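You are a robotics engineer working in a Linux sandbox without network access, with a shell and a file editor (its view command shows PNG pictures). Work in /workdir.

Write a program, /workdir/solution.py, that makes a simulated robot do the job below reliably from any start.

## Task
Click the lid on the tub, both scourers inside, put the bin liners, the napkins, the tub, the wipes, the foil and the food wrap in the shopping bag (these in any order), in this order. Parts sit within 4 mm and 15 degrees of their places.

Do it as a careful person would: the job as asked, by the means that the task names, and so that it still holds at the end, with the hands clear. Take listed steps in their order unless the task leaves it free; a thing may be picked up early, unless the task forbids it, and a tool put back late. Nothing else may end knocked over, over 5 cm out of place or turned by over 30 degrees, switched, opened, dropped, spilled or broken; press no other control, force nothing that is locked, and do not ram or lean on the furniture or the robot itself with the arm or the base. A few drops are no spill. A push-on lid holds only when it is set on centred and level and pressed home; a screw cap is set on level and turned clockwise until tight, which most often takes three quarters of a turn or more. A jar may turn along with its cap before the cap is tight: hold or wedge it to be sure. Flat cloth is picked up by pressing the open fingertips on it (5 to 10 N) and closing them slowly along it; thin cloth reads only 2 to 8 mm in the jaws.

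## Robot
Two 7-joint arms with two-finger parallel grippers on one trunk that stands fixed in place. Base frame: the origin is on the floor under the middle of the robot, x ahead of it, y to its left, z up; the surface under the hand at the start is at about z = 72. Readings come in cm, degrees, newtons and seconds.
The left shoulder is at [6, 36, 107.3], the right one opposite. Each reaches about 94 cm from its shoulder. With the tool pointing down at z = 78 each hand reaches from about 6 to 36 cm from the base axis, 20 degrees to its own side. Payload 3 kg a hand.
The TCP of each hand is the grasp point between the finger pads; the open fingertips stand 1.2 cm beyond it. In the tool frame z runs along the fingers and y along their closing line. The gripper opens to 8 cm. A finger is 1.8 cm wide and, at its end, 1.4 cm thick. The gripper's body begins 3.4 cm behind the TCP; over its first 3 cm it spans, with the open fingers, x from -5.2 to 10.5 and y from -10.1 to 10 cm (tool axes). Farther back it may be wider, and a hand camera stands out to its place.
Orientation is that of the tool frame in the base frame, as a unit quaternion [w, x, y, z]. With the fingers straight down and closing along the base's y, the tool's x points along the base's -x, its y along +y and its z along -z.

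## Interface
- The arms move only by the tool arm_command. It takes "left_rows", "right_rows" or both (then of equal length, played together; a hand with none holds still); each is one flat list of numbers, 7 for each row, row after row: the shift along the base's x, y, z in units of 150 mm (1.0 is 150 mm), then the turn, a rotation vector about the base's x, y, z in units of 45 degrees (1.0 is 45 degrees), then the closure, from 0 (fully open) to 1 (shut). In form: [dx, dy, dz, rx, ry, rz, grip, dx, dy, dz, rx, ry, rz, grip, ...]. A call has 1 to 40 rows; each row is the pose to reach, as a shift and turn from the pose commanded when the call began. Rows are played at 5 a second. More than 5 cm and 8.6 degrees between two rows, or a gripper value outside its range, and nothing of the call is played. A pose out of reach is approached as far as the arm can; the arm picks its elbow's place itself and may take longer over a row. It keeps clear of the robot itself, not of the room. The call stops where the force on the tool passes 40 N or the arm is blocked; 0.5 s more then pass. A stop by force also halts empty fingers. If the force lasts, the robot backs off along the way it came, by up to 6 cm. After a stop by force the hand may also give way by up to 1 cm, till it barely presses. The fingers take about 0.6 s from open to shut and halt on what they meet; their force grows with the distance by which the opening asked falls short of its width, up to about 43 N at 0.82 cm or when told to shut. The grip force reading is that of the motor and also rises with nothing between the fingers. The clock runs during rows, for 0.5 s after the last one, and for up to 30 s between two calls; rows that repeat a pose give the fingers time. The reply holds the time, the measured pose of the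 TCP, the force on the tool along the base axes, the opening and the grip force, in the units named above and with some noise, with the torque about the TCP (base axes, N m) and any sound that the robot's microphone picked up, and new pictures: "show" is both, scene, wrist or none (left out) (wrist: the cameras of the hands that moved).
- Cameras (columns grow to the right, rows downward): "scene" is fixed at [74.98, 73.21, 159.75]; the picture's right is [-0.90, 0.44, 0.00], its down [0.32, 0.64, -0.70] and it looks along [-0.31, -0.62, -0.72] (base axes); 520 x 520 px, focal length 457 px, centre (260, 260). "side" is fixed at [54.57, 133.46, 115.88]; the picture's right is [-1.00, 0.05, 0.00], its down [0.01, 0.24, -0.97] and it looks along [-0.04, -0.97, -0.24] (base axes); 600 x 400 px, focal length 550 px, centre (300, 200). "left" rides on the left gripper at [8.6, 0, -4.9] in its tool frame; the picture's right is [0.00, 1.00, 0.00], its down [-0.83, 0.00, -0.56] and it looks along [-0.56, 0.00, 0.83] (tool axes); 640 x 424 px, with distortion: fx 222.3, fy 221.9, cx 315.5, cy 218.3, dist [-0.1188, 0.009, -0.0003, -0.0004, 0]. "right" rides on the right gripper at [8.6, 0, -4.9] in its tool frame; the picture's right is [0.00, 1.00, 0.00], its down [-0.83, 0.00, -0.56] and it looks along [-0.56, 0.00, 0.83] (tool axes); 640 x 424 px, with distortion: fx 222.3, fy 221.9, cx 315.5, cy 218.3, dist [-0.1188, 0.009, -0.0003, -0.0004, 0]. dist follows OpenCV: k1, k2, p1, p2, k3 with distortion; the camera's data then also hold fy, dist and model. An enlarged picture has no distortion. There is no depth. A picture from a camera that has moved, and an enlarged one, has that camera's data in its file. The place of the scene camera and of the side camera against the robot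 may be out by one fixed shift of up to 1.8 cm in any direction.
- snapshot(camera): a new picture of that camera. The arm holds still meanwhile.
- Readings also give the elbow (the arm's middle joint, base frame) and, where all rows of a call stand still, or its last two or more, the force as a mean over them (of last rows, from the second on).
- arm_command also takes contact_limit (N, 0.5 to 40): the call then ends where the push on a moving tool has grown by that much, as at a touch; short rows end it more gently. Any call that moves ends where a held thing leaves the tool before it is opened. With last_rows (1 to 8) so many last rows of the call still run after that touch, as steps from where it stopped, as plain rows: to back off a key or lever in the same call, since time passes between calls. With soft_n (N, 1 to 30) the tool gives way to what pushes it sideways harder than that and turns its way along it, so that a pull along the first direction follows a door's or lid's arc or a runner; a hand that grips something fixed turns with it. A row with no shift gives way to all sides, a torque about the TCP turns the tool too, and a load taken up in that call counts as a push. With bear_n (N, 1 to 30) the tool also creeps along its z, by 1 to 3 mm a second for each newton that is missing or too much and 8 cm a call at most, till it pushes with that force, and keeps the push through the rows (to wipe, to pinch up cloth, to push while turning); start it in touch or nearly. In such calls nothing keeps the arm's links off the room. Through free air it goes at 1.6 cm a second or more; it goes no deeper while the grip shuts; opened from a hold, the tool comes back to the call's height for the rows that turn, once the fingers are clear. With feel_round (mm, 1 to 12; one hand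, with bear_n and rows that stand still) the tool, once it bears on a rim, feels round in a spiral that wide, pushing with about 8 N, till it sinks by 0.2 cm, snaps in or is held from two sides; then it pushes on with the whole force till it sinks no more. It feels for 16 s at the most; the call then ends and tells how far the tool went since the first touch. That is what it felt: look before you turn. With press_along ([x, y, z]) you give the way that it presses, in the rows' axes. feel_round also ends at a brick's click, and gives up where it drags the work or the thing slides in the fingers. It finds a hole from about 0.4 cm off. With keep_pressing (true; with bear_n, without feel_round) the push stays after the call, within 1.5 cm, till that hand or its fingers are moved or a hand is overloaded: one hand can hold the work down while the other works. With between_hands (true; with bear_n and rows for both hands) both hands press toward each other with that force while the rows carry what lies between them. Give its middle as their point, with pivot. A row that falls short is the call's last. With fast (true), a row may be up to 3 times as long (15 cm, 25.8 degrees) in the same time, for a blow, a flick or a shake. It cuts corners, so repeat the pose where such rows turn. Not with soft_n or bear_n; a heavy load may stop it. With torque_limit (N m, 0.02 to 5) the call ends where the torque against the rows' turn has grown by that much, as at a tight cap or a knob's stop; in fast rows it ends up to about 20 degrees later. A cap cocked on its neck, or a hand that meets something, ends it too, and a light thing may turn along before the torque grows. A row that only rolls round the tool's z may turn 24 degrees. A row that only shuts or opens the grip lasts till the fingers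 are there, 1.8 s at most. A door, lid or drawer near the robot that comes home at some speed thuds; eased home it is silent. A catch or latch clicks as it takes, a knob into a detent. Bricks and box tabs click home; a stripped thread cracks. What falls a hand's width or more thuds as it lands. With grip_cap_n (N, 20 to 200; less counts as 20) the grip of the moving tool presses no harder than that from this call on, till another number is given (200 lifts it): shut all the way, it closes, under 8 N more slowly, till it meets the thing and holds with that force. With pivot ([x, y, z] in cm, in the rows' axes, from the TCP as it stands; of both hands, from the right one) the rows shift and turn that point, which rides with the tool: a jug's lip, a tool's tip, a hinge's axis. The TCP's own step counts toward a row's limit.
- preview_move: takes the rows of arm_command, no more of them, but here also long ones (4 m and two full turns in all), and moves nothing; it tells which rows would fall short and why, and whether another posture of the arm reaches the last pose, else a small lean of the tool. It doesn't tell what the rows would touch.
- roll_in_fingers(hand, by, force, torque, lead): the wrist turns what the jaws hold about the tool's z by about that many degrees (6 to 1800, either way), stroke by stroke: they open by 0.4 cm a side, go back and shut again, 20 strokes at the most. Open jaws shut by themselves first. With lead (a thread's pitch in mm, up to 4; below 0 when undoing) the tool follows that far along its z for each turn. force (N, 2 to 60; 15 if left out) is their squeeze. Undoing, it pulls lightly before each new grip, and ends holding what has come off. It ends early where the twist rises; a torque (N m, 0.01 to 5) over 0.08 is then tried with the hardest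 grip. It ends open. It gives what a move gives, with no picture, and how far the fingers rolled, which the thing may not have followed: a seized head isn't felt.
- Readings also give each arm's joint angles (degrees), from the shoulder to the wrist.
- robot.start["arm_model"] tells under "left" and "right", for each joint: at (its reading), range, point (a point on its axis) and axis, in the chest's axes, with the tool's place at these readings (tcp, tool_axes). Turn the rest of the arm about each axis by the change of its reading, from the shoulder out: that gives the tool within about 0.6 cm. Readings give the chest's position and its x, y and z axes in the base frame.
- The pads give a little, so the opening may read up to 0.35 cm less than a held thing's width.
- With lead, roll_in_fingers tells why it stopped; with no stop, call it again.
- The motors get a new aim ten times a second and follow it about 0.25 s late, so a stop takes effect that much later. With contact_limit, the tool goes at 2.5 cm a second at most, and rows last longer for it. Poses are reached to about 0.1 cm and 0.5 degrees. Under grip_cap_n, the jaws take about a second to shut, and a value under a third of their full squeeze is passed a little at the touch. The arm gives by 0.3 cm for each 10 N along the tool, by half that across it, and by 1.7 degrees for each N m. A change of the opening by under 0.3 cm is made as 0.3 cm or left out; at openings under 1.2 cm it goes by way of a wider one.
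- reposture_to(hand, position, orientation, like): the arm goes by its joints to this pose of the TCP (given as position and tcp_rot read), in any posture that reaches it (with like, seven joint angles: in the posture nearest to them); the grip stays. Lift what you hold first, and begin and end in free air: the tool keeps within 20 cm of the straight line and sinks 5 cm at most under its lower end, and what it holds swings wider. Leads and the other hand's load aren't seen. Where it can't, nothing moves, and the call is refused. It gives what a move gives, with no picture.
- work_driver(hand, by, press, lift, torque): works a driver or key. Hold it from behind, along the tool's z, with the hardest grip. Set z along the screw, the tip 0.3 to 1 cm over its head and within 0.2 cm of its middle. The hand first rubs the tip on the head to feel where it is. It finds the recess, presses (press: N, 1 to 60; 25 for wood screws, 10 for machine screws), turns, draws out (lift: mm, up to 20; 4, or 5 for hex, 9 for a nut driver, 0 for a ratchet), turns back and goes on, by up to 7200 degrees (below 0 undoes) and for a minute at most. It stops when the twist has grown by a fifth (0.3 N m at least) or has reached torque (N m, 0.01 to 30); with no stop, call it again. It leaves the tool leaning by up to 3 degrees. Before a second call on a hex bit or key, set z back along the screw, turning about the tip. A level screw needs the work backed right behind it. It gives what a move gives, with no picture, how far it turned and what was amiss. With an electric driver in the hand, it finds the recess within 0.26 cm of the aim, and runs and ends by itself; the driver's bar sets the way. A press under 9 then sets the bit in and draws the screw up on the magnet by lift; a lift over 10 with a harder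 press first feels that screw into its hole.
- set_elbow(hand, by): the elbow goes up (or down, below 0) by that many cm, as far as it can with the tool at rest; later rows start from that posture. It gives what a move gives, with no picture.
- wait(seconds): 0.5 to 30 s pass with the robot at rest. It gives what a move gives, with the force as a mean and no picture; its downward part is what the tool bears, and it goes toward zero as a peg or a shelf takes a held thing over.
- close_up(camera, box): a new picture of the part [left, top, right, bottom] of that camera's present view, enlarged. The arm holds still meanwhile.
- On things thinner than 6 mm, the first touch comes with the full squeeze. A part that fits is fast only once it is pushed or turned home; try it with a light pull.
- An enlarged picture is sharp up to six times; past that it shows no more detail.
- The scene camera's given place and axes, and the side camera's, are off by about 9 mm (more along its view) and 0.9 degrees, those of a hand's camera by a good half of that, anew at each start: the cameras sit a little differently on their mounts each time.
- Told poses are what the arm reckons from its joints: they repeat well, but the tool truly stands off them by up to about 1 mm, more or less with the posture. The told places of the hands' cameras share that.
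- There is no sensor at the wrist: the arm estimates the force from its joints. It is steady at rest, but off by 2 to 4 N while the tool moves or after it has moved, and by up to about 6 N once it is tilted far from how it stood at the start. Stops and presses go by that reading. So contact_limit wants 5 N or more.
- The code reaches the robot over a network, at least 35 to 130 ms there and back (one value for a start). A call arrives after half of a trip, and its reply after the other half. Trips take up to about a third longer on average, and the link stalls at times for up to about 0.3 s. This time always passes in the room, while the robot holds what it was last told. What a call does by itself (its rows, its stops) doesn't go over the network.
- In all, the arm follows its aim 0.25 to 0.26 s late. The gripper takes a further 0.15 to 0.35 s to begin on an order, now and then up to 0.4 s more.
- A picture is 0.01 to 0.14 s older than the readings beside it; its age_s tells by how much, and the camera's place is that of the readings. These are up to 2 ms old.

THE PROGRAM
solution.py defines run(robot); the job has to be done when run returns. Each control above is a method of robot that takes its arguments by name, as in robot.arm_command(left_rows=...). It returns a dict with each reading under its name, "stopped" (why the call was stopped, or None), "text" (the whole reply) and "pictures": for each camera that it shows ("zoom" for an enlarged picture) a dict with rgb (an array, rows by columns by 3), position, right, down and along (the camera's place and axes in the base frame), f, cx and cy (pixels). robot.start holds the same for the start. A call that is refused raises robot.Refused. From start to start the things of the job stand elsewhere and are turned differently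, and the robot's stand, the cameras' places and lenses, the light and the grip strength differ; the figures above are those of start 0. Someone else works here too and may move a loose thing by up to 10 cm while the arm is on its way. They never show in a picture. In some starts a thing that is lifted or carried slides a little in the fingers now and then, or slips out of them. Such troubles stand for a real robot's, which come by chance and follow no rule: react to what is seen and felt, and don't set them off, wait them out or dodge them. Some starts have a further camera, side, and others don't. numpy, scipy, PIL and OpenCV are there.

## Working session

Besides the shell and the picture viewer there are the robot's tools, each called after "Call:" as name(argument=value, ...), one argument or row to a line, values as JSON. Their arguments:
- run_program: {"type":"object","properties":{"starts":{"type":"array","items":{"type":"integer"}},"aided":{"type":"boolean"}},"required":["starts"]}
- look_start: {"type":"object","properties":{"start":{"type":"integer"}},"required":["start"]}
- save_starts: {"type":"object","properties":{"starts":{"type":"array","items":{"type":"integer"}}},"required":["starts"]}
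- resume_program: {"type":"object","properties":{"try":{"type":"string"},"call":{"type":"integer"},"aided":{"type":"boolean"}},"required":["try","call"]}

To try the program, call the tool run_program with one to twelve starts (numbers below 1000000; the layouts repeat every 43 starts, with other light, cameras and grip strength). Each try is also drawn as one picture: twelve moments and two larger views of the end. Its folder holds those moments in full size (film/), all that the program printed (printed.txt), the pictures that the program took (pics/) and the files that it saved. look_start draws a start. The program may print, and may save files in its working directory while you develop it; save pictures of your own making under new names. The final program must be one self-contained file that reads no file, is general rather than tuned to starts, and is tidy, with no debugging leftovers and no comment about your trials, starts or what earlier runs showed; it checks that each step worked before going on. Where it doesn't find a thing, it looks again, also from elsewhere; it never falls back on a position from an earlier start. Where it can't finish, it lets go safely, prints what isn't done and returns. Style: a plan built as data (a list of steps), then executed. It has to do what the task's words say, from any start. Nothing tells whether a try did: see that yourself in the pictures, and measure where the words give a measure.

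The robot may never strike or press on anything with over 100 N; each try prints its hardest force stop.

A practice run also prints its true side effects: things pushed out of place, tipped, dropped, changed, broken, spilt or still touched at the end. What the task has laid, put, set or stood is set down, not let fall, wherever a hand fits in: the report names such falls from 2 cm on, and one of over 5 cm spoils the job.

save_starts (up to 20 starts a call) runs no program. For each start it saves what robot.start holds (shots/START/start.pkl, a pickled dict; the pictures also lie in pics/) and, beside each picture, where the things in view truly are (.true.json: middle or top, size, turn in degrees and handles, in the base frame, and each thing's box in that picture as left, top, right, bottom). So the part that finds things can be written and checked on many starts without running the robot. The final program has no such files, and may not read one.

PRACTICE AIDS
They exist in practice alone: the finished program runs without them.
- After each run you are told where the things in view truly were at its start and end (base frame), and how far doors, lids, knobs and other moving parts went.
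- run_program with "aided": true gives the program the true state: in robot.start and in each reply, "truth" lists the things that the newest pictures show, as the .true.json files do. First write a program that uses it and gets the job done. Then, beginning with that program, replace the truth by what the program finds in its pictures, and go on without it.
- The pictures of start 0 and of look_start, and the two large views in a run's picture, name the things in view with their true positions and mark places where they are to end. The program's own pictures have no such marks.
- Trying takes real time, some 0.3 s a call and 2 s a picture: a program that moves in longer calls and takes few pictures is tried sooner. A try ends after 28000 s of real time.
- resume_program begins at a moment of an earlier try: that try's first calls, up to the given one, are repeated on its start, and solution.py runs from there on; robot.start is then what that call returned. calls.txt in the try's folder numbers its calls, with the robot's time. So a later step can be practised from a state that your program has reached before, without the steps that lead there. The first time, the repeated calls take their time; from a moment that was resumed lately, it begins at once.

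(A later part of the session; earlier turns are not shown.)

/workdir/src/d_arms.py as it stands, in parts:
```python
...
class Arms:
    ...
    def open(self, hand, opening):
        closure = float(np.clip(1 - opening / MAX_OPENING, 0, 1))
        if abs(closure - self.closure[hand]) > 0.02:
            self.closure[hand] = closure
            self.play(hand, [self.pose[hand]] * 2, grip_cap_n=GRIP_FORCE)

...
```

Call:
run_program(
  starts=[1012,1013,1014,1015,1016,1017,1018,1019,1020,1021,1022,1023],
)

```text
start 1012: the program ran to its end; ended at 483 s after 370 calls; force stops 0; side effects: none; picture: runs/104_start1012/film.png
truly, at the start (base frame, cm): tub middle [60.9, 13.7, 73.0], turned 13.0 degrees; steel scourer middle [32.9, 30.2, 73.7], turned 38.0 degrees; steel scourer middle [45.1, 26.0, 73.7], turned -34.0 degrees; tub lid middle [62.0, 32.0, 73.4], turned -145.0 degrees; bin liners middle [68.6, 0.9, 74.6], turned -28.0 degrees; shopping bag middle [47.4, -9.0, 79.2]; napkins middle [62.6, -32.3, 74.1], turned -144.0 degrees; wipes middle [61.0, -52.8, 73.6], turned -8.0 degrees; foil middle [35.8, -36.6, 74.1], turned -92.0 degrees; food wrap middle [43.7, -40.8, 74.1], turned -172.0 degrees
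truly, at the end (base frame, cm): tub middle [48.5, -9.7, 81.0], turned -140.0 degrees; steel scourer middle [50.5, -8.4, 82.2], turned -106.0 degrees; steel scourer middle [46.7, -11.6, 81.9], turned -173.0 degrees; tub lid middle [48.6, -9.9, 82.8], turned 40.0 degrees; bin liners middle [44.0, -0.8, 74.6], turned -46.0 degrees; shopping bag middle [46.7, -9.0, 79.3]; napkins middle [50.7, -5.8, 78.3]; wipes middle [47.3, -13.6, 77.8]; foil middle [46.7, -8.0, 74.2], turned -137.0 degrees; food wrap middle [47.3, -16.0, 74.2], turned -51.0 degrees
Done.

start 1013: the program ran to its end; ended at 502 s after 383 calls; force stops 0; side effects: none; picture: runs/104_start1013/film.png
truly, at the start (base frame, cm): tub middle [56.2, 23.3, 73.0], turned -16.0 degrees; steel scourer middle [66.6, 26.8, 73.7], turned -32.0 degrees; steel scourer middle [36.3, 16.7, 73.7], turned -53.0 degrees; tub lid middle [59.8, 44.8, 73.4], turned 52.0 degrees; bin liners middle [75.2, 16.1, 74.6], turned -142.0 degrees; shopping bag middle [52.4, -4.0, 79.2]; napkins middle [71.8, -29.1, 74.1], turned 126.0 degrees; wipes middle [83.6, -37.3, 73.6], turned 168.0 degrees; foil middle [43.0, -32.8, 74.1], turned -89.0 degrees; food wrap middle [51.0, -36.2, 74.1], turned 176.0 degrees
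truly, at the end (base frame, cm): tub middle [53.4, -5.0, 81.0], turned 40.0 degrees; steel scourer middle [55.3, -3.7, 82.2], turned 45.0 degrees; steel scourer middle [51.6, -6.8, 81.9], turned 50.0 degrees; tub lid middle [53.5, -5.2, 82.8], turned 40.0 degrees; bin liners middle [48.0, 4.4, 74.6], turned 144.0 degrees; shopping bag middle [51.7, -3.9, 79.3]; napkins middle [54.7, -0.4, 78.3]; wipes middle [52.2, -8.7, 77.8]; foil middle [51.7, -2.5, 74.1], turned -138.0 degrees; food wrap middle [52.6, -10.7, 74.2], turned 128.0 degrees
Done.

start 1014: the program ran to its end; ended at 455 s after 374 calls; force stops 0; side effects: none; picture: runs/104_start1014/film.png
truly, at the start (base frame, cm): tub middle [52.9, 30.5, 73.0], turned 177.0 degrees; steel scourer middle [55.2, 44.1, 73.7], turned -59.0 degrees; steel scourer middle [42.4, 34.7, 73.7], turned -22.0 degrees; tub lid middle [74.4, 14.0, 73.4], turned 97.0 degrees; bin liners middle [65.6, 41.4, 74.6], turned 13.0 degrees; shopping bag middle [47.4, 1.0, 79.2]; napkins middle [72.7, -21.3, 74.1], turned 73.0 degrees; wipes middle [59.2, -47.8, 73.6], turned 83.0 degrees; foil middle [37.6, -33.9, 74.1], turned -97.0 degrees; food wrap middle [51.5, -27.6, 74.1], turned 170.0 degrees
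truly, at the end (base frame, cm): tub middle [49.0, 0.3, 81.0], turned -141.0 degrees; steel scourer middle [50.9, 1.6, 82.2], turned -17.0 degrees; steel scourer middle [47.2, -1.5, 82.0], turned 18.0 degrees; tub lid middle [49.1, 0.1, 82.8], turned -141.0 degrees; bin liners middle [43.8, 9.2, 74.6], turned -46.0 degrees; shopping bag middle [46.7, 1.1, 79.3]; napkins middle [50.7, 4.4, 78.3]; wipes middle [47.3, -3.2, 77.8]; foil middle [46.5, 2.2, 74.2], turned -138.0 degrees; food wrap middle [47.4, -5.7, 74.2], turned 130.0 degrees
Setback: the place of the foil has changed
Done.

start 1015: the program ran to its end; ended at 521 s after 382 calls; force stops 0; side effects: none; picture: runs/104_start1015/film.png
truly, at the start (base frame, cm): tub middle [65.4, 12.0, 73.0], turned 31.0 degrees; steel scourer middle [51.8, 7.6, 73.7], turned -42.0 degrees; steel scourer middle [77.5, 9.5, 73.7], turned 57.0 degrees; tub lid middle [63.5, 28.1, 73.4], turned 179.0 degrees; bin liners middle [81.9, 27.3, 74.6], turned 168.0 degrees; shopping bag middle [62.4, -14.0, 79.2]; napkins middle [83.5, -33.9, 74.1], turned 35.0 degrees; wipes middle [78.4, -53.5, 73.6], turned 61.0 degrees; foil middle [53.2, -46.9, 74.1], turned 87.0 degrees; food wrap middle [60.7, -49.0, 74.1], turned 177.0 degrees
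truly, at the end (base frame, cm): tub middle [63.2, -15.0, 81.0], turned -140.0 degrees; steel scourer middle [65.0, -13.7, 82.2], turned 51.0 degrees; steel scourer middle [61.4, -16.8, 81.9], turned -145.0 degrees; tub lid middle [63.2, -15.2, 82.8], turned 40.0 degrees; bin liners middle [58.4, -6.5, 74.6], turned -46.0 degrees; shopping bag middle [61.7, -13.9, 79.3]; napkins middle [65.3, -10.9, 78.3]; wipes middle [61.9, -18.8, 77.8]; foil middle [61.2, -13.3, 74.2], turned 42.0 degrees; food wrap middle [62.3, -21.6, 74.2], turned 128.0 degrees
Done.

start 1016: the program ran to its end; ended at 525 s after 387 calls; force stops 0; side effects: none; picture: runs/104_start1016/film.png
truly, at the start (base frame, cm): tub middle [48.2, -8.0, 73.0], turned -165.0 degrees; steel scourer middle [63.5, 1.9, 73.7], turned 56.0 degrees; steel scourer middle [34.9, 6.2, 73.7], turned 170.0 degrees; tub lid middle [44.7, 8.9, 73.4], turned 79.0 degrees; bin liners middle [79.1, -10.8, 74.6], turned -62.0 degrees; shopping bag middle [47.5, -29.0, 79.2]; napkins middle [79.0, -39.9, 74.1], turned 33.0 degrees; wipes middle [59.2, -66.0, 73.6], turned 95.0 degrees; foil middle [37.2, -63.1, 74.1], turned 85.0 degrees; food wrap middle [45.5, -62.7, 74.1], turned -176.0 degrees
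truly, at the end (base frame, cm): tub middle [46.3, -30.8, 80.9], turned -138.0 degrees; steel scourer middle [44.5, -32.7, 81.7], turned 31.0 degrees; steel scourer middle [48.0, -29.4, 82.2], turned 153.0 degrees; tub lid middle [46.2, -31.1, 82.7], turned 42.0 degrees; bin liners middle [44.9, -21.8, 74.6], turned -46.0 degrees; shopping bag middle [46.7, -28.8, 79.3]; napkins middle [51.4, -26.4, 78.3]; wipes middle [47.5, -33.5, 77.8]; foil middle [46.6, -28.1, 74.1], turned 40.0 degrees; food wrap middle [47.5, -35.8, 74.2], turned 128.0 degrees
Done.

start 1017: the program ran to its end; ended at 456 s after 358 calls; force stops 0; side effects: none; picture: runs/104_start1017/film.png
truly, at the start (base frame, cm): tub middle [64.2, 24.4, 73.0], turned 80.0 degrees; steel scourer middle [62.7, 44.4, 73.7], turned 170.0 degrees; steel scourer middle [44.9, 22.0, 73.7], turned 40.0 degrees; tub lid middle [46.5, 33.4, 73.4], turned -4.0 degrees; bin liners middle [51.1, 47.5, 74.6], turned 30.0 degrees; shopping bag middle [47.4, 1.0, 79.2]; napkins middle [66.2, -15.2, 74.1], turned -171.0 degrees; wipes middle [63.5, -36.6, 73.6], turned -36.0 degrees; foil middle [36.3, -26.9, 74.1], turned -87.0 degrees; food wrap middle [44.9, -33.8, 74.1], turned 176.0 degrees
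truly, at the end (base frame, cm): tub middle [48.8, 0.1, 81.0], turned -143.0 degrees; steel scourer middle [46.9, -1.7, 82.0], turned 27.0 degrees; steel scourer middle [50.7, 1.3, 82.2], turned 162.0 degrees; tub lid middle [48.8, -0.1, 82.8], turned -143.0 degrees; bin liners middle [43.9, 8.7, 74.6], turned -46.0 degrees; shopping bag middle [46.8, 1.1, 79.3]; napkins middle [50.7, 4.3, 78.3]; wipes middle [47.1, -3.8, 77.8]; foil middle [46.8, 2.2, 74.1], turned -140.0 degrees; food wrap middle [47.5, -6.6, 74.2], turned 129.0 degrees
Done.

start 1018: the program ran to its end; ended at 524 s after 384 calls; force stops 0; side effects: none; picture: runs/104_start1018/film.png
truly, at the start (base frame, cm): tub middle [75.5, 35.6, 73.0], turned 65.0 degrees; steel scourer middle [61.4, 48.3, 73.7], turned -36.0 degrees; steel scourer middle [51.0, 27.5, 73.7], turned -69.0 degrees; tub lid middle [71.4, 18.2, 73.4], turned -80.0 degrees; bin liners middle [44.9, 46.7, 74.6], turned 144.0 degrees; shopping bag middle [52.4, 6.0, 79.2]; napkins middle [62.2, -26.2, 74.1], turned -128.0 degrees; wipes middle [64.3, -41.8, 73.6], turned 85.0 degrees; foil middle [41.0, -21.8, 74.1], turned 79.0 degrees; food wrap middle [51.5, -26.7, 74.1], turned -178.0 degrees
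truly, at the end (base frame, cm): tub middle [53.5, 4.7, 81.0], turned 41.0 degrees; steel scourer middle [55.3, 6.0, 82.2], turned 7.0 degrees; steel scourer middle [51.6, 2.9, 81.9], turned -123.0 degrees; tub lid middle [53.4, 4.5, 82.9], turned -139.0 degrees; bin liners middle [49.7, 13.3, 74.6], turned -45.0 degrees; shopping bag middle [51.8, 6.0, 79.3]; napkins middle [56.4, 8.9, 78.2]; wipes middle [52.6, 1.7, 77.8]; foil middle [51.2, 7.6, 74.2], turned 42.0 degrees; food wrap middle [51.7, 0.0, 74.2], turned 129.0 degrees
Done.

start 1019: the program ran to its end; ended at 592 s after 447 calls; force stops 0; side effects: none; picture: runs/104_start1019/film.png
truly, at the start (base frame, cm): tub middle [51.7, -1.6, 73.0], turned 8.0 degrees; steel scourer middle [47.1, 9.3, 73.7], turned -84.0 degrees; steel scourer middle [49.3, 22.5, 73.7], turned -108.0 degrees; tub lid middle [59.4, 17.8, 73.4], turned -9.0 degrees; bin liners middle [79.7, -10.6, 74.6], turned 95.0 degrees; shopping bag middle [52.4, -24.0, 79.2]; napkins middle [83.2, -39.8, 74.1], turned 166.0 degrees; wipes middle [73.3, -68.4, 73.6], turned -36.0 degrees; foil middle [43.1, -56.4, 74.1], turned -97.0 degrees; food wrap middle [60.6, -54.3, 74.1], turned -175.0 degrees
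truly, at the end (base frame, cm): tub middle [53.8, -25.4, 81.1], turned -138.0 degrees; steel scourer middle [55.7, -24.0, 82.3], turned 145.0 degrees; steel scourer middle [52.1, -27.3, 82.0], turned 91.0 degrees; tub lid middle [53.9, -25.6, 82.9], turned -138.0 degrees; bin liners middle [48.2, -14.7, 74.6], turned 133.0 degrees; shopping bag middle [52.0, -24.1, 79.3]; napkins middle [55.8, -22.2, 78.3]; wipes middle [52.6, -29.4, 77.8]; foil middle [51.9, -23.2, 74.1], turned -140.0 degrees; food wrap middle [52.9, -31.6, 74.2], turned 128.0 degrees
Setback: the place of the wipes has changed
Done.

start 1020: the program ran to its end; ended at 535 s after 388 calls; force stops 0; side effects: none; picture: runs/104_start1020/film.png
truly, at the start (base frame, cm): tub middle [56.3, 19.7, 73.0], turned -171.0 degrees; steel scourer middle [50.5, 28.0, 73.7], turned -127.0 degrees; steel scourer middle [78.8, 24.0, 73.7], turned -48.0 degrees; tub lid middle [71.7, 36.3, 73.4], turned 176.0 degrees; bin liners middle [89.7, 33.1, 74.6], turned -63.0 degrees; shopping bag middle [62.4, -4.0, 79.2]; napkins middle [78.5, -50.0, 74.1], turned 0.0 degrees; wipes middle [81.1, -24.7, 73.6], turned -95.0 degrees; foil middle [52.8, -36.3, 74.1], turned -97.0 degrees; food wrap middle [65.4, -31.7, 74.1], turned 174.0 degrees
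truly, at the end (base frame, cm): tub middle [64.2, -5.1, 81.0], turned -142.0 degrees; steel scourer middle [62.3, -6.9, 81.9], turned -153.0 degrees; steel scourer middle [66.1, -3.8, 82.1], turned -67.0 degrees; tub lid middle [64.3, -5.3, 82.8], turned -142.0 degrees; bin liners middle [58.8, 5.7, 74.6], turned -46.0 degrees; shopping bag middle [62.0, -4.2, 79.3]; napkins middle [65.5, -0.9, 78.3]; wipes middle [62.6, -8.8, 77.8]; foil middle [62.0, -2.9, 74.2], turned -138.0 degrees; food wrap middle [62.8, -10.9, 74.2], turned 128.0 degrees
Done.

start 1021: the program ran to its end; ended at 488 s after 366 calls; force stops 0; side effects: none; picture: runs/104_start1021/film.png
truly, at the start (base frame, cm): tub middle [70.3, 23.7, 73.0], turned -31.0 degrees; steel scourer middle [57.9, 18.5, 73.7], turned -107.0 degrees; steel scourer middle [48.3, 30.1, 73.7], turned -166.0 degrees; tub lid middle [52.0, 39.5, 73.4], turned 32.0 degrees; bin liners middle [70.6, 5.7, 74.6], turned 110.0 degrees; shopping bag middle [52.4, -9.0, 79.2]; napkins middle [82.1, -25.3, 74.1], turned 110.0 degrees; wipes middle [62.3, -32.9, 73.6], turned -75.0 degrees; foil middle [47.3, -44.1, 74.1], turned 96.0 degrees; food wrap middle [62.6, -51.7, 74.1], turned 17.0 degrees
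truly, at the end (base frame, cm): tub middle [54.1, -10.1, 81.0], turned 37.0 degrees; steel scourer middle [56.0, -8.9, 82.1], turned -42.0 degrees; steel scourer middle [52.1, -11.8, 81.9], turned 173.0 degrees; tub lid middle [54.1, -10.3, 82.8], turned 37.0 degrees; bin liners middle [48.3, -0.5, 74.6], turned -45.0 degrees; shopping bag middle [51.7, -8.9, 79.3]; napkins middle [55.2, -5.6, 78.3]; wipes middle [52.7, -13.7, 77.8]; foil middle [51.7, -7.6, 74.2], turned -139.0 degrees; food wrap middle [52.4, -15.9, 74.2], turned 129.0 degrees
Setback: the place of the wipes has changed
Done.

start 1022: the program ran to its end; ended at 444 s after 360 calls; force stops 0; side effects: none; picture: runs/104_start1022/film.png
truly, at the start (base frame, cm): tub middle [38.2, 4.9, 73.0], turned 119.0 degrees; steel scourer middle [52.1, 9.5, 73.7], turned -3.0 degrees; steel scourer middle [37.9, 16.6, 73.7], turned -94.0 degrees; tub lid middle [71.3, 5.7, 73.4], turned 80.0 degrees; bin liners middle [71.2, -8.8, 74.6], turned 49.0 degrees; shopping bag middle [47.4, -19.0, 79.2]; napkins middle [52.6, -47.8, 74.1], turned -139.0 degrees; wipes middle [52.2, -70.3, 73.6], turned -176.0 degrees; foil middle [35.5, -48.0, 74.1], turned -87.0 degrees; food wrap middle [42.5, -62.7, 74.1], turned -1.0 degrees
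truly, at the end (base frame, cm): tub middle [48.6, -19.9, 81.0], turned -140.0 degrees; steel scourer middle [50.4, -18.6, 82.2], turned 97.0 degrees; steel scourer middle [46.7, -21.7, 81.9], turned -61.0 degrees; tub lid middle [48.6, -20.1, 82.8], turned -140.0 degrees; bin liners middle [43.5, -10.5, 74.6], turned -46.0 degrees; shopping bag middle [46.7, -19.0, 79.3]; napkins middle [50.5, -15.7, 78.3]; wipes middle [47.0, -23.6, 77.8]; foil middle [46.4, -18.0, 74.2], turned -138.0 degrees; food wrap middle [47.3, -26.3, 74.2], turned -51.0 degrees
Setback: the place of the napkins has changed
Done.

start 1023: the program ran to its end; ended at 524 s after 407 calls; force stops 0; side effects: none; picture: runs/104_start1023/film.png
truly, at the start (base frame, cm): tub middle [60.8, 14.9, 73.0], turned 8.0 degrees; steel scourer middle [45.7, 37.9, 73.7], turned 80.0 degrees; steel scourer middle [44.8, 23.7, 73.7], turned -18.0 degrees; tub lid middle [60.0, 27.0, 73.4], turned -114.0 degrees; bin liners middle [76.8, 15.0, 74.6], turned -72.0 degrees; shopping bag middle [57.4, -9.0, 79.2]; napkins middle [80.4, -33.2, 74.1], turned -7.0 degrees; wipes middle [72.3, -49.3, 73.6], turned 121.0 degrees; foil middle [47.0, -46.2, 74.1], turned -76.0 degrees; food wrap middle [58.3, -42.9, 74.1], turned 174.0 degrees
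truly, at the end (base frame, cm): tub middle [58.7, -10.2, 81.0], turned 38.0 degrees; steel scourer middle [60.7, -8.9, 82.2], turned 58.0 degrees; steel scourer middle [56.9, -12.0, 81.9], turned -40.0 degrees; tub lid middle [58.9, -10.5, 82.9], turned -142.0 degrees; bin liners middle [54.0, -1.2, 74.6], turned -46.0 degrees; shopping bag middle [56.7, -9.0, 79.3]; napkins middle [60.6, -5.8, 78.3]; wipes middle [57.3, -13.7, 77.8]; foil middle [56.5, -7.9, 74.2], turned 42.0 degrees; food wrap middle [57.6, -16.2, 74.2], turned 129.0 degrees
Setback: the wipes slipped out
Done.
```

```bash
cd /workdir; cp solution.py dev/fallback_104.py; ls runs/104_start1023 runs/104_start1023/film; grep -n -i "thud\|left the tool\|fell" runs/104_start10*/calls.txt | head -20; head -5 runs/104_start1023/calls.txt
```

```text
runs/104_start1023:
calls.txt
film
film.png
pics
printed.txt
solution.py

runs/104_start1023/film:
00_0s.png
01_23s.png
02_64s.png
03_89s.png
04_113s.png
05_143s.png
06_181s.png
07_227s.png
08_285s.png
09_356s.png
10_442s.png
11_524s.png
1 2.5 s preview_move
2 5.2 s arm_command
3 7.2 s arm_command
4 7.2 s snapshot
5 10.4 s preview_move
```

View /workdir/runs/104_start1023/film.png

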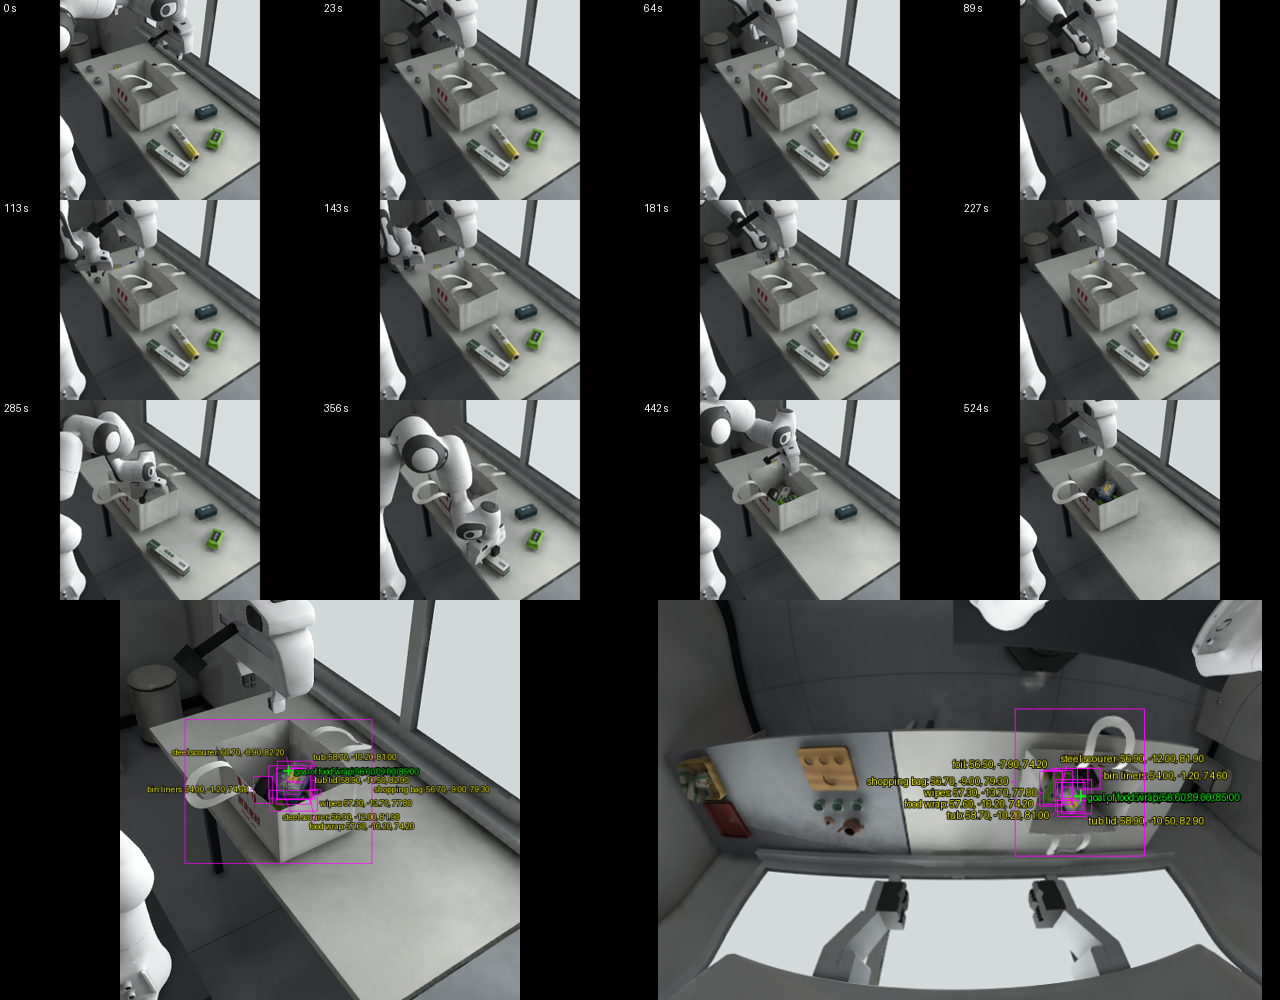

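```bash
cd /workdir; cat > dev/ends.py <<'EOF'
import sys,glob,json
from PIL import Image, ImageDraw
import numpy as np, cv2
run=sys.argv[1]
ds=sorted(glob.glob(f'runs/{run}_start*'))
W=320
im=Image.new('RGB',(W*4,W*((len(ds)+3)//4)))
for i,d in enumerate(ds):
    p=sorted(glob.glob(d+'/pics/*.png'))[-1]
    a=Image.open(p).convert('RGB')
    h=cv2.cvtColor(np.array(a),cv2.COLOR_RGB2HSV)
    m=(h[...,1]>110)&(h[...,0]>15)&(h[...,0]<60)&(h[...,2]>40)
    m[:, :150]=0; m[:,490:]=0
    ys,xs=np.nonzero(m)
    cx,cy=(np.median(xs),np.median(ys)) if len(xs) else (320,212)
    c=a.crop((int(cx-80),int(cy-80),int(cx+80),int(cy+80))).resize((W,W),Image.LANCZOS)
    c=Image.fromarray((255*(np.array(c)/255.)**0.7).astype(np.uint8))
    ImageDraw.Draw(c).text((4,4),d.split('start')[1],fill=(255,0,0))
    im.paste(c,(W*(i%4),W*(i//4)))
im.save('/tmp/a.png')
EOF
python3 dev/ends.py 104
```

```text
(no output)
```

View /tmp/a.png

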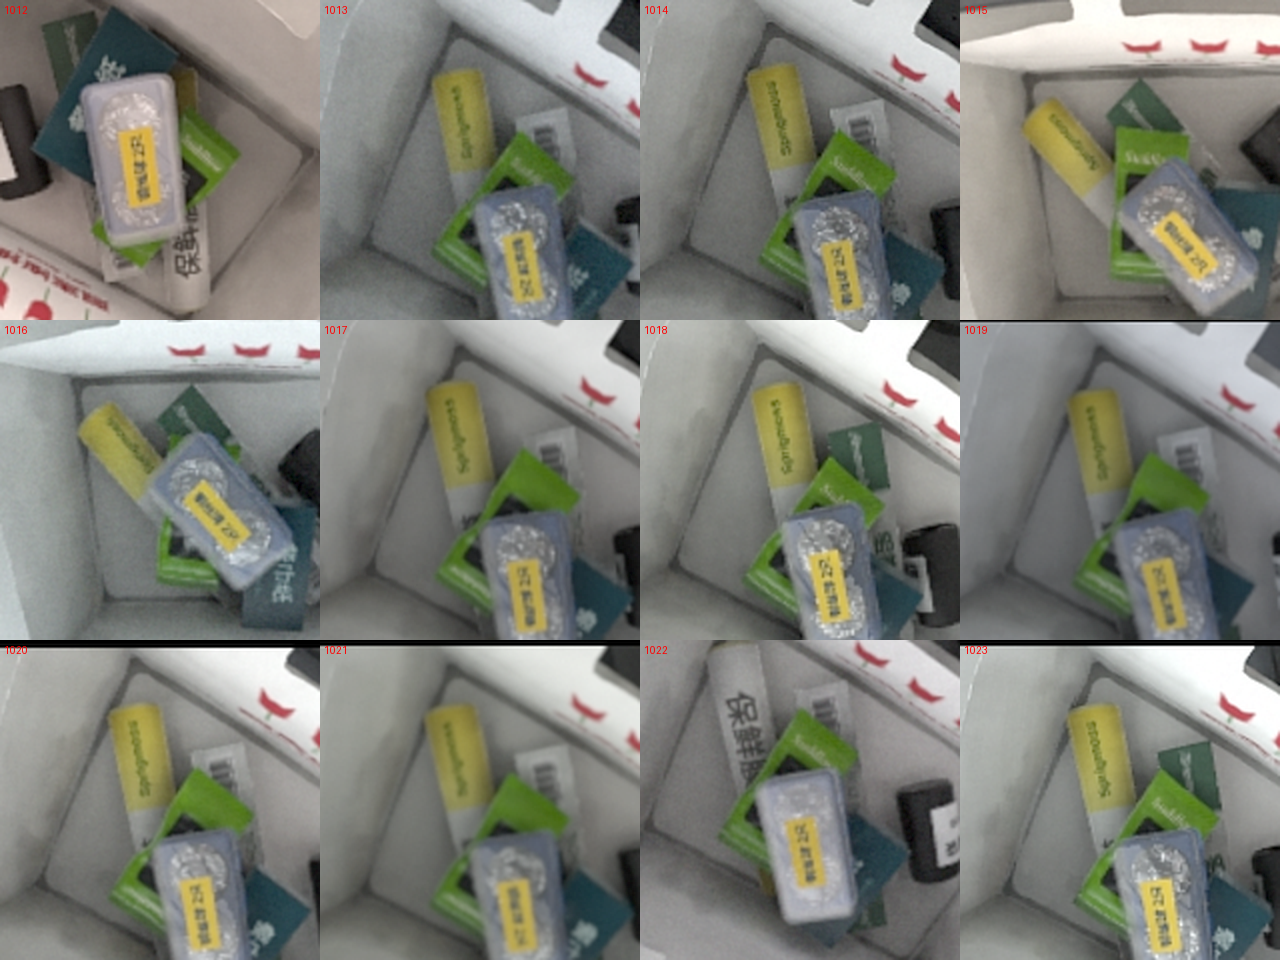

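Call:
run_program(
  starts=[1024,1025,1026,1027,1028,1029,1030,1031,1032,1033,1034,1035],
)

```text
start 1024: the program ran to its end; ended at 511 s after 401 calls; force stops 0; side effects: none; picture: runs/105_start1024/film.png
truly, at the start (base frame, cm): tub middle [59.9, 22.6, 73.0], turned 25.0 degrees; steel scourer middle [48.8, 27.0, 73.7], turned 130.0 degrees; steel scourer middle [76.2, 42.5, 73.7], turned 133.0 degrees; tub lid middle [63.7, 42.8, 73.4], turned -148.0 degrees; bin liners middle [73.4, 28.4, 74.6], turned 130.0 degrees; shopping bag middle [57.4, 1.0, 79.2]; napkins middle [59.7, -23.3, 74.1], turned -35.0 degrees; wipes middle [79.5, -44.2, 73.6], turned 66.0 degrees; foil middle [46.4, -31.3, 74.1], turned -82.0 degrees; food wrap middle [62.3, -43.2, 74.1], turned -16.0 degrees
truly, at the end (base frame, cm): tub middle [59.3, -2.4, 81.0], turned -144.0 degrees; steel scourer middle [57.2, -4.1, 81.9], turned -132.0 degrees; steel scourer middle [61.3, -1.2, 82.2], turned -96.0 degrees; tub lid middle [59.3, -2.6, 82.8], turned 36.0 degrees; bin liners middle [54.4, 6.8, 74.6], turned -49.0 degrees; shopping bag middle [57.2, -1.3, 79.3]; napkins middle [60.6, 2.0, 78.3]; wipes middle [57.9, -6.1, 77.8]; foil middle [57.2, -0.2, 74.1], turned 40.0 degrees; food wrap middle [57.4, -8.2, 74.2], turned -54.0 degrees
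Done.

start 1025: the program ran to its end; ended at 468 s after 380 calls; force stops 0; side effects: none; picture: runs/105_start1025/film.png
truly, at the start (base frame, cm): tub middle [52.5, -6.0, 73.0], turned -51.0 degrees; steel scourer middle [40.8, -5.4, 73.7], turned 83.0 degrees; steel scourer middle [64.3, 12.0, 73.7], turned -10.0 degrees; tub lid middle [40.9, 13.5, 73.4], turned 9.0 degrees; bin liners middle [64.7, -9.2, 74.6], turned -34.0 degrees; shopping bag middle [47.5, -29.0, 79.2]; napkins middle [71.1, -38.8, 74.1], turned 73.0 degrees; wipes middle [58.8, -78.7, 73.6], turned 7.0 degrees; foil middle [36.3, -65.8, 74.1], turned -94.0 degrees; food wrap middle [45.0, -68.1, 74.1], turned -173.0 degrees
truly, at the end (base frame, cm): tub middle [48.8, -29.8, 81.0], turned 40.0 degrees; steel scourer middle [47.0, -31.6, 81.9], turned -173.0 degrees; steel scourer middle [50.7, -28.5, 82.2], turned 51.0 degrees; tub lid middle [48.8, -30.0, 82.8], turned 40.0 degrees; bin liners middle [44.0, -20.8, 74.6], turned 134.0 degrees; shopping bag middle [46.7, -28.9, 79.3]; napkins middle [51.0, -25.6, 78.3]; wipes middle [47.4, -33.7, 77.8]; foil middle [46.8, -27.9, 74.2], turned -138.0 degrees; food wrap middle [47.8, -36.2, 74.2], turned 129.0 degrees
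Done.

start 1026: the program ran to its end; ended at 484 s after 375 calls; force stops 1, the hardest at 40 N; side effects: none; picture: runs/105_start1026/film.png
truly, at the start (base frame, cm): tub middle [49.3, 20.4, 73.0], turned 24.0 degrees; steel scourer middle [44.5, 33.8, 73.7], turned 16.0 degrees; steel scourer middle [42.6, 43.0, 73.7], turned 119.0 degrees; tub lid middle [66.3, 24.0, 73.4], turned -178.0 degrees; bin liners middle [34.2, 22.8, 74.6], turned -84.0 degrees; shopping bag middle [42.4, -4.0, 79.2]; napkins middle [56.5, -25.9, 74.1], turned -176.0 degrees; wipes middle [68.2, -39.7, 73.6], turned 85.0 degrees; foil middle [33.5, -38.6, 74.1], turned 93.0 degrees; food wrap middle [41.7, -39.5, 74.1], turned -174.0 degrees
truly, at the end (base frame, cm): tub middle [43.1, -5.3, 81.1], turned 41.0 degrees; steel scourer middle [44.9, -3.9, 82.3], turned -2.0 degrees; steel scourer middle [41.3, -7.2, 82.0], turned -82.0 degrees; tub lid middle [43.1, -5.5, 82.9], turned -139.0 degrees; bin liners middle [38.7, 4.2, 74.6], turned -46.0 degrees; shopping bag middle [41.7, -4.0, 79.3]; napkins middle [45.2, -1.5, 78.3]; wipes middle [41.9, -9.5, 77.8]; foil middle [41.2, -3.0, 74.2], turned 41.0 degrees; food wrap middle [42.2, -10.8, 74.2], turned -50.0 degrees
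Done.

start 1027: the program ran to its end; ended at 604 s after 442 calls; force stops 0; side effects: none; picture: runs/105_start1027/film.png
truly, at the start (base frame, cm): tub middle [43.1, 12.1, 73.0], turned 23.0 degrees; steel scourer middle [57.8, 2.9, 73.7], turned 45.0 degrees; steel scourer middle [30.3, 13.7, 73.7], turned -59.0 degrees; tub lid middle [56.5, 27.0, 73.4], turned 38.0 degrees; bin liners middle [77.0, 5.7, 74.6], turned -172.0 degrees; shopping bag middle [42.4, -14.0, 79.2]; napkins middle [71.2, -36.4, 74.1], turned 43.0 degrees; wipes middle [53.4, -60.5, 73.6], turned 73.0 degrees; foil middle [29.8, -49.8, 74.1], turned -93.0 degrees; food wrap middle [43.0, -44.5, 74.1], turned -146.0 degrees
truly, at the end (base frame, cm): tub middle [43.6, -14.6, 81.0], turned 40.0 degrees; steel scourer middle [41.8, -16.4, 81.9], turned 29.0 degrees; steel scourer middle [45.6, -13.3, 82.2], turned -84.0 degrees; tub lid middle [43.7, -14.8, 82.8], turned 40.0 degrees; bin liners middle [38.7, -6.2, 74.6], turned 136.0 degrees; shopping bag middle [41.7, -14.0, 79.3]; napkins middle [45.3, -10.2, 78.3]; wipes middle [42.0, -18.2, 77.8]; foil middle [41.3, -12.7, 74.2], turned 42.0 degrees; food wrap middle [42.1, -20.8, 74.2], turned -51.0 degrees
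Setback: the right hand stopped: stopped in row 5 (right hand): the held thing left the tool; the commanded pose is now the measured one
Setback: the right hand stopped: stopped in row 3 (right hand): the held thing left the tool; the commanded pose is now the measured one
Done.

start 1028: the program ran to its end; ended at 520 s after 388 calls; force stops 0; side effects: none; picture: runs/105_start1028/film.png
truly, at the start (base frame, cm): tub middle [67.6, 39.8, 73.0], turned -93.0 degrees; steel scourer middle [46.0, 38.8, 73.7], turned 109.0 degrees; steel scourer middle [45.7, 30.0, 73.7], turned 59.0 degrees; tub lid middle [49.6, 49.3, 73.4], turned 92.0 degrees; bin liners middle [66.4, 28.1, 74.6], turned 88.0 degrees; shopping bag middle [57.4, 6.0, 79.2]; napkins middle [76.5, -8.4, 74.1], turned 171.0 degrees; wipes middle [79.4, -31.3, 73.6], turned -91.0 degrees; foil middle [48.5, -34.2, 74.1], turned -88.0 degrees; food wrap middle [60.5, -28.8, 74.1], turned 174.0 degrees
truly, at the end (base frame, cm): tub middle [58.9, 5.0, 81.0], turned 38.0 degrees; steel scourer middle [57.1, 3.2, 81.9], turned -63.0 degrees; steel scourer middle [60.8, 6.2, 82.1], turned 161.0 degrees; tub lid middle [59.0, 4.8, 82.8], turned -142.0 degrees; bin liners middle [53.8, 14.1, 74.6], turned -46.0 degrees; shopping bag middle [56.7, 6.0, 79.3]; napkins middle [60.4, 9.4, 78.3]; wipes middle [57.3, 1.6, 77.8]; foil middle [56.5, 7.1, 74.1], turned -138.0 degrees; food wrap middle [57.6, -1.0, 74.2], turned 130.0 degrees
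Done.

start 1029: the program ran to its end; ended at 497 s after 382 calls; force stops 0; side effects: none; picture: runs/105_start1029/film.png
truly, at the start (base frame, cm): tub middle [61.1, 19.9, 73.0], turned 126.0 degrees; steel scourer middle [75.6, 25.8, 73.7], turned -134.0 degrees; steel scourer middle [50.3, 16.5, 73.7], turned 61.0 degrees; tub lid middle [51.4, 44.6, 73.4], turned 121.0 degrees; bin liners middle [80.6, 5.4, 74.6], turned 73.0 degrees; shopping bag middle [52.4, -4.0, 79.2]; napkins middle [69.6, -31.0, 74.1], turned 96.0 degrees; wipes middle [83.9, -42.1, 73.6], turned -55.0 degrees; foil middle [41.1, -39.1, 74.1], turned -98.0 degrees; food wrap middle [58.2, -49.5, 74.1], turned -9.0 degrees
truly, at the end (base frame, cm): tub middle [53.5, -4.8, 81.0], turned -141.0 degrees; steel scourer middle [51.6, -6.6, 81.9], turned -39.0 degrees; steel scourer middle [55.5, -3.5, 82.2], turned -175.0 degrees; tub lid middle [53.6, -5.0, 82.8], turned -141.0 degrees; bin liners middle [48.9, 3.8, 74.6], turned -47.0 degrees; shopping bag middle [51.8, -3.9, 79.3]; napkins middle [55.8, -0.5, 78.3]; wipes middle [52.3, -8.7, 77.8]; foil middle [51.6, -3.1, 74.1], turned -138.0 degrees; food wrap middle [52.2, -11.3, 74.2], turned -52.0 degrees
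Done.

start 1030: the program ran to its end; ended at 509 s after 379 calls; force stops 0; side effects: none; picture: runs/105_start1030/film.png
truly, at the start (base frame, cm): tub middle [71.1, 22.3, 73.0], turned 65.0 degrees; steel scourer middle [57.9, 43.4, 73.7], turned -118.0 degrees; steel scourer middle [40.8, 40.4, 73.7], turned 74.0 degrees; tub lid middle [75.0, 40.7, 73.4], turned 76.0 degrees; bin liners middle [49.1, 34.4, 74.6], turned -9.0 degrees; shopping bag middle [52.4, 6.0, 79.2]; napkins middle [67.2, -19.6, 74.1], turned -163.0 degrees; wipes middle [62.0, -41.3, 73.6], turned -5.0 degrees; foil middle [42.2, -23.1, 74.1], turned -91.0 degrees; food wrap middle [52.2, -25.7, 74.1], turned -168.0 degrees
truly, at the end (base frame, cm): tub middle [53.6, 5.1, 81.0], turned -140.0 degrees; steel scourer middle [55.4, 6.4, 82.2], turned 74.0 degrees; steel scourer middle [51.7, 3.3, 81.9], turned 175.0 degrees; tub lid middle [53.6, 4.9, 82.8], turned -140.0 degrees; bin liners middle [48.7, 14.1, 74.6], turned -46.0 degrees; shopping bag middle [51.7, 6.0, 79.3]; napkins middle [55.1, 9.2, 78.3]; wipes middle [52.2, 1.1, 77.8]; foil middle [51.7, 7.0, 74.1], turned -136.0 degrees; food wrap middle [52.0, -1.7, 74.2], turned -51.0 degrees
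Done.

start 1031: the program ran to its end; ended at 470 s after 376 calls; force stops 0; side effects: none; picture: runs/105_start1031/film.png
truly, at the start (base frame, cm): tub middle [51.4, 20.2, 73.0], turned 162.0 degrees; steel scourer middle [59.3, 41.6, 73.7], turned -138.0 degrees; steel scourer middle [49.6, 32.3, 73.7], turned -78.0 degrees; tub lid middle [62.7, 29.4, 73.4], turned 179.0 degrees; bin liners middle [73.2, 17.3, 74.6], turned 119.0 degrees; shopping bag middle [57.4, -4.0, 79.2]; napkins middle [79.6, -26.5, 74.1], turned 100.0 degrees; wipes middle [70.6, -47.5, 73.6], turned -76.0 degrees; foil middle [45.9, -38.5, 74.1], turned -95.0 degrees; food wrap middle [56.3, -38.4, 74.1], turned -177.0 degrees
truly, at the end (base frame, cm): tub middle [58.6, -4.6, 81.1], turned -137.0 degrees; steel scourer middle [56.8, -6.5, 82.0], turned -9.0 degrees; steel scourer middle [60.4, -3.2, 82.2], turned 54.0 degrees; tub lid middle [58.6, -4.8, 82.9], turned -137.0 degrees; bin liners middle [53.3, 4.5, 74.6], turned -45.0 degrees; shopping bag middle [56.7, -4.0, 79.3]; napkins middle [59.9, -0.4, 78.3]; wipes middle [57.6, -8.8, 77.8]; foil middle [56.7, -3.1, 74.1], turned -137.0 degrees; food wrap middle [57.3, -11.0, 74.2], turned -51.0 degrees
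Done.

start 1032: the program ran to its end; ended at 450 s after 348 calls; force stops 0; side effects: none; picture: runs/105_start1032/film.png
truly, at the start (base frame, cm): tub middle [80.4, 26.0, 73.0], turned -14.0 degrees; steel scourer middle [61.0, 21.6, 73.7], turned 110.0 degrees; steel scourer middle [43.3, 30.6, 73.7], turned 65.0 degrees; tub lid middle [59.6, 31.7, 73.4], turned -167.0 degrees; bin liners middle [46.6, 45.4, 74.6], turned 151.0 degrees; shopping bag middle [52.4, -4.0, 79.2]; napkins middle [78.6, -22.8, 74.1], turned -133.0 degrees; wipes middle [70.1, -43.6, 73.6], turned -162.0 degrees; foil middle [40.5, -36.5, 74.1], turned 93.0 degrees; food wrap middle [52.7, -37.4, 74.1], turned 159.0 degrees
truly, at the end (base frame, cm): tub middle [53.8, -5.0, 81.0], turned 38.0 degrees; steel scourer middle [55.7, -3.8, 82.2], turned -154.0 degrees; steel scourer middle [51.9, -6.8, 81.9], turned 106.0 degrees; tub lid middle [53.8, -5.2, 82.8], turned -142.0 degrees; bin liners middle [48.7, 4.2, 74.6], turned -46.0 degrees; shopping bag middle [51.7, -3.9, 79.3]; napkins middle [55.1, -0.5, 78.3]; wipes middle [52.2, -8.6, 77.8]; foil middle [51.7, -2.8, 74.2], turned -138.0 degrees; food wrap middle [52.3, -11.2, 74.2], turned 129.0 degrees
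Done.

start 1033: the program ran to its end; ended at 491 s after 396 calls; force stops 0; side effects: none; picture: runs/105_start1033/film.png
truly, at the start (base frame, cm): tub middle [35.7, 13.4, 73.0], turned -100.0 degrees; steel scourer middle [30.4, 26.6, 73.7], turned 105.0 degrees; steel scourer middle [66.6, -1.4, 73.7], turned 5.0 degrees; tub lid middle [42.1, 35.1, 73.4], turned -46.0 degrees; bin liners middle [55.2, 22.5, 74.6], turned 106.0 degrees; shopping bag middle [42.4, -14.0, 79.2]; napkins middle [60.9, -35.1, 74.1], turned 3.0 degrees; wipes middle [54.4, -56.8, 73.6], turned 76.0 degrees; foil middle [31.7, -43.5, 74.1], turned -88.0 degrees; food wrap middle [39.5, -47.6, 74.1], turned 171.0 degrees
truly, at the end (base frame, cm): tub middle [43.9, -15.0, 81.0], turned -143.0 degrees; steel scourer middle [45.9, -13.8, 82.2], turned 138.0 degrees; steel scourer middle [42.0, -16.7, 82.0], turned -48.0 degrees; tub lid middle [44.0, -15.2, 82.8], turned -143.0 degrees; bin liners middle [39.2, -6.2, 74.6], turned -46.0 degrees; shopping bag middle [41.6, -13.7, 79.3]; napkins middle [45.2, -11.2, 78.3]; wipes middle [42.2, -18.5, 77.8]; foil middle [41.2, -12.9, 74.2], turned 42.0 degrees; food wrap middle [41.8, -20.8, 74.2], turned 128.0 degrees
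Setback: the lid slipped out
Setback: the right hand stopped: stopped in row 6 (right hand): the held thing left the tool; the commanded pose is now the measured one
Done.

start 1034: the program ran to its end; ended at 513 s after 387 calls; force stops 0; side effects: none; picture: runs/105_start1034/film.png
truly, at the start (base frame, cm): tub middle [70.4, 36.2, 73.0], turned 23.0 degrees; steel scourer middle [56.0, 52.4, 73.7], turned -117.0 degrees; steel scourer middle [53.5, 36.6, 73.7], turned -57.0 degrees; tub lid middle [73.3, 47.9, 73.4], turned -12.0 degrees; bin liners middle [88.9, 19.5, 74.6], turned 162.0 degrees; shopping bag middle [62.4, 6.0, 79.2]; napkins middle [85.3, -22.7, 74.1], turned 36.0 degrees; wipes middle [84.5, -34.5, 73.6], turned -95.0 degrees; foil middle [51.1, -26.3, 74.1], turned -80.0 degrees; food wrap middle [63.3, -21.7, 74.1], turned 176.0 degrees
truly, at the end (base frame, cm): tub middle [63.8, 4.9, 81.0], turned 39.0 degrees; steel scourer middle [65.7, 6.2, 82.2], turned -108.0 degrees; steel scourer middle [61.9, 3.1, 81.9], turned -16.0 degrees; tub lid middle [63.8, 4.7, 82.8], turned 39.0 degrees; bin liners middle [58.7, 13.8, 74.6], turned -46.0 degrees; shopping bag middle [61.7, 6.1, 79.3]; napkins middle [66.1, 9.5, 78.3]; wipes middle [62.2, 1.2, 77.8]; foil middle [61.9, 7.1, 74.2], turned -139.0 degrees; food wrap middle [62.4, -1.5, 74.2], turned 129.0 degrees
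Done.

start 1035: the program ran to its end; ended at 514 s after 386 calls; force stops 0; side effects: none; picture: runs/105_start1035/film.png
truly, at the start (base frame, cm): tub middle [54.2, 21.0, 73.0], turned -43.0 degrees; steel scourer middle [55.7, 37.4, 73.7], turned 162.0 degrees; steel scourer middle [78.1, 24.2, 73.7], turned 59.0 degrees; tub lid middle [39.8, 34.4, 73.4], turned -147.0 degrees; bin liners middle [71.6, 6.4, 74.6], turned -115.0 degrees; shopping bag middle [47.4, -9.0, 79.2]; napkins middle [64.8, -20.5, 74.1], turned -85.0 degrees; wipes middle [69.2, -47.8, 73.6], turned 65.0 degrees; foil middle [37.0, -40.0, 74.1], turned -81.0 degrees; food wrap middle [46.0, -36.2, 74.1], turned -180.0 degrees
truly, at the end (base frame, cm): tub middle [48.5, -9.6, 81.1], turned 43.0 degrees; steel scourer middle [46.6, -11.5, 81.9], turned -148.0 degrees; steel scourer middle [50.3, -8.2, 82.3], turned 134.0 degrees; tub lid middle [48.5, -9.8, 82.9], turned -137.0 degrees; bin liners middle [44.1, -1.6, 74.6], turned -46.0 degrees; shopping bag middle [46.7, -8.9, 79.3]; napkins middle [50.5, -5.5, 78.3]; wipes middle [47.6, -13.7, 77.8]; foil middle [47.5, -8.0, 74.2], turned 42.0 degrees; food wrap middle [47.6, -16.0, 74.2], turned -51.0 degrees
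Done.
```

```bash
cd /workdir; python3 dev/ends.py 105; cp /tmp/a.png /tmp/ends.png; grep -v "^[0-9]* [0-9.]* s \(arm_command\|preview_move\|snapshot\)$" runs/105_start1026/calls.txt runs/105_start1024/calls.txt | head; cat dev/pm.py; ls runs/105_start1024/pics | grep png | tr '\n' ' '
```

```text
import cv2,numpy as np,sys,glob
run=sys.argv[1]; ims=[]
for a in sys.argv[2:]:
    f=glob.glob(f'runs/{run}/pics/{int(a):03d}_*.png')[0]
    im=cv2.imread(f); cv2.putText(im,f.split('/')[-1],(5,20),0,0.7,(0,255,255),2); ims.append(im)
n=2 if len(ims)<=4 else 3
while len(ims)%n: ims.append(ims[0]*0)
cv2.imwrite('/tmp/a.png',np.vstack([np.hstack(ims[i:i+n]) for i in range(0,len(ims),n)]))
000_left.png 000_right.png 000_scene.png 000_side.png 005_right.png 010_left.png 014_left.png 019_left.png 024_left.png 030_left.png 038_left.png 048_left.png 055_left.png 059_left.png 066_left.png 075_left.png 084_left.png 089_left.png 094_left.png 103_left.png 112_left.png 117_left.png 123_left.png 132_left.png 142_left.png 143_left.png 146_left.png 151_left.png 169_left.png 174_left.png 186_left.png 193_right.png 197_right.png 203_right.png 212_right.png 222_right.png 226_right.png 233_left.png 237_left.png 243_left.png 252_left.png 262_left.png 265_left.png 272_right.png 276_right.png 283_right.png 291_right.png 301_right.png 304_right.png 310_right.png 314_right.png 319_right.png 328_right.png 338_right.png 341_right.png 347_right.png 351_right.png 356_right.png 364_right.png 373_right.png 377_right.png 382_right.png 392_right.png 401_right.png 404_right.png 412_left.png 416_left.png 421_left.png 430_left.png 439_left.png 441_left.png 444_left.png 
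```

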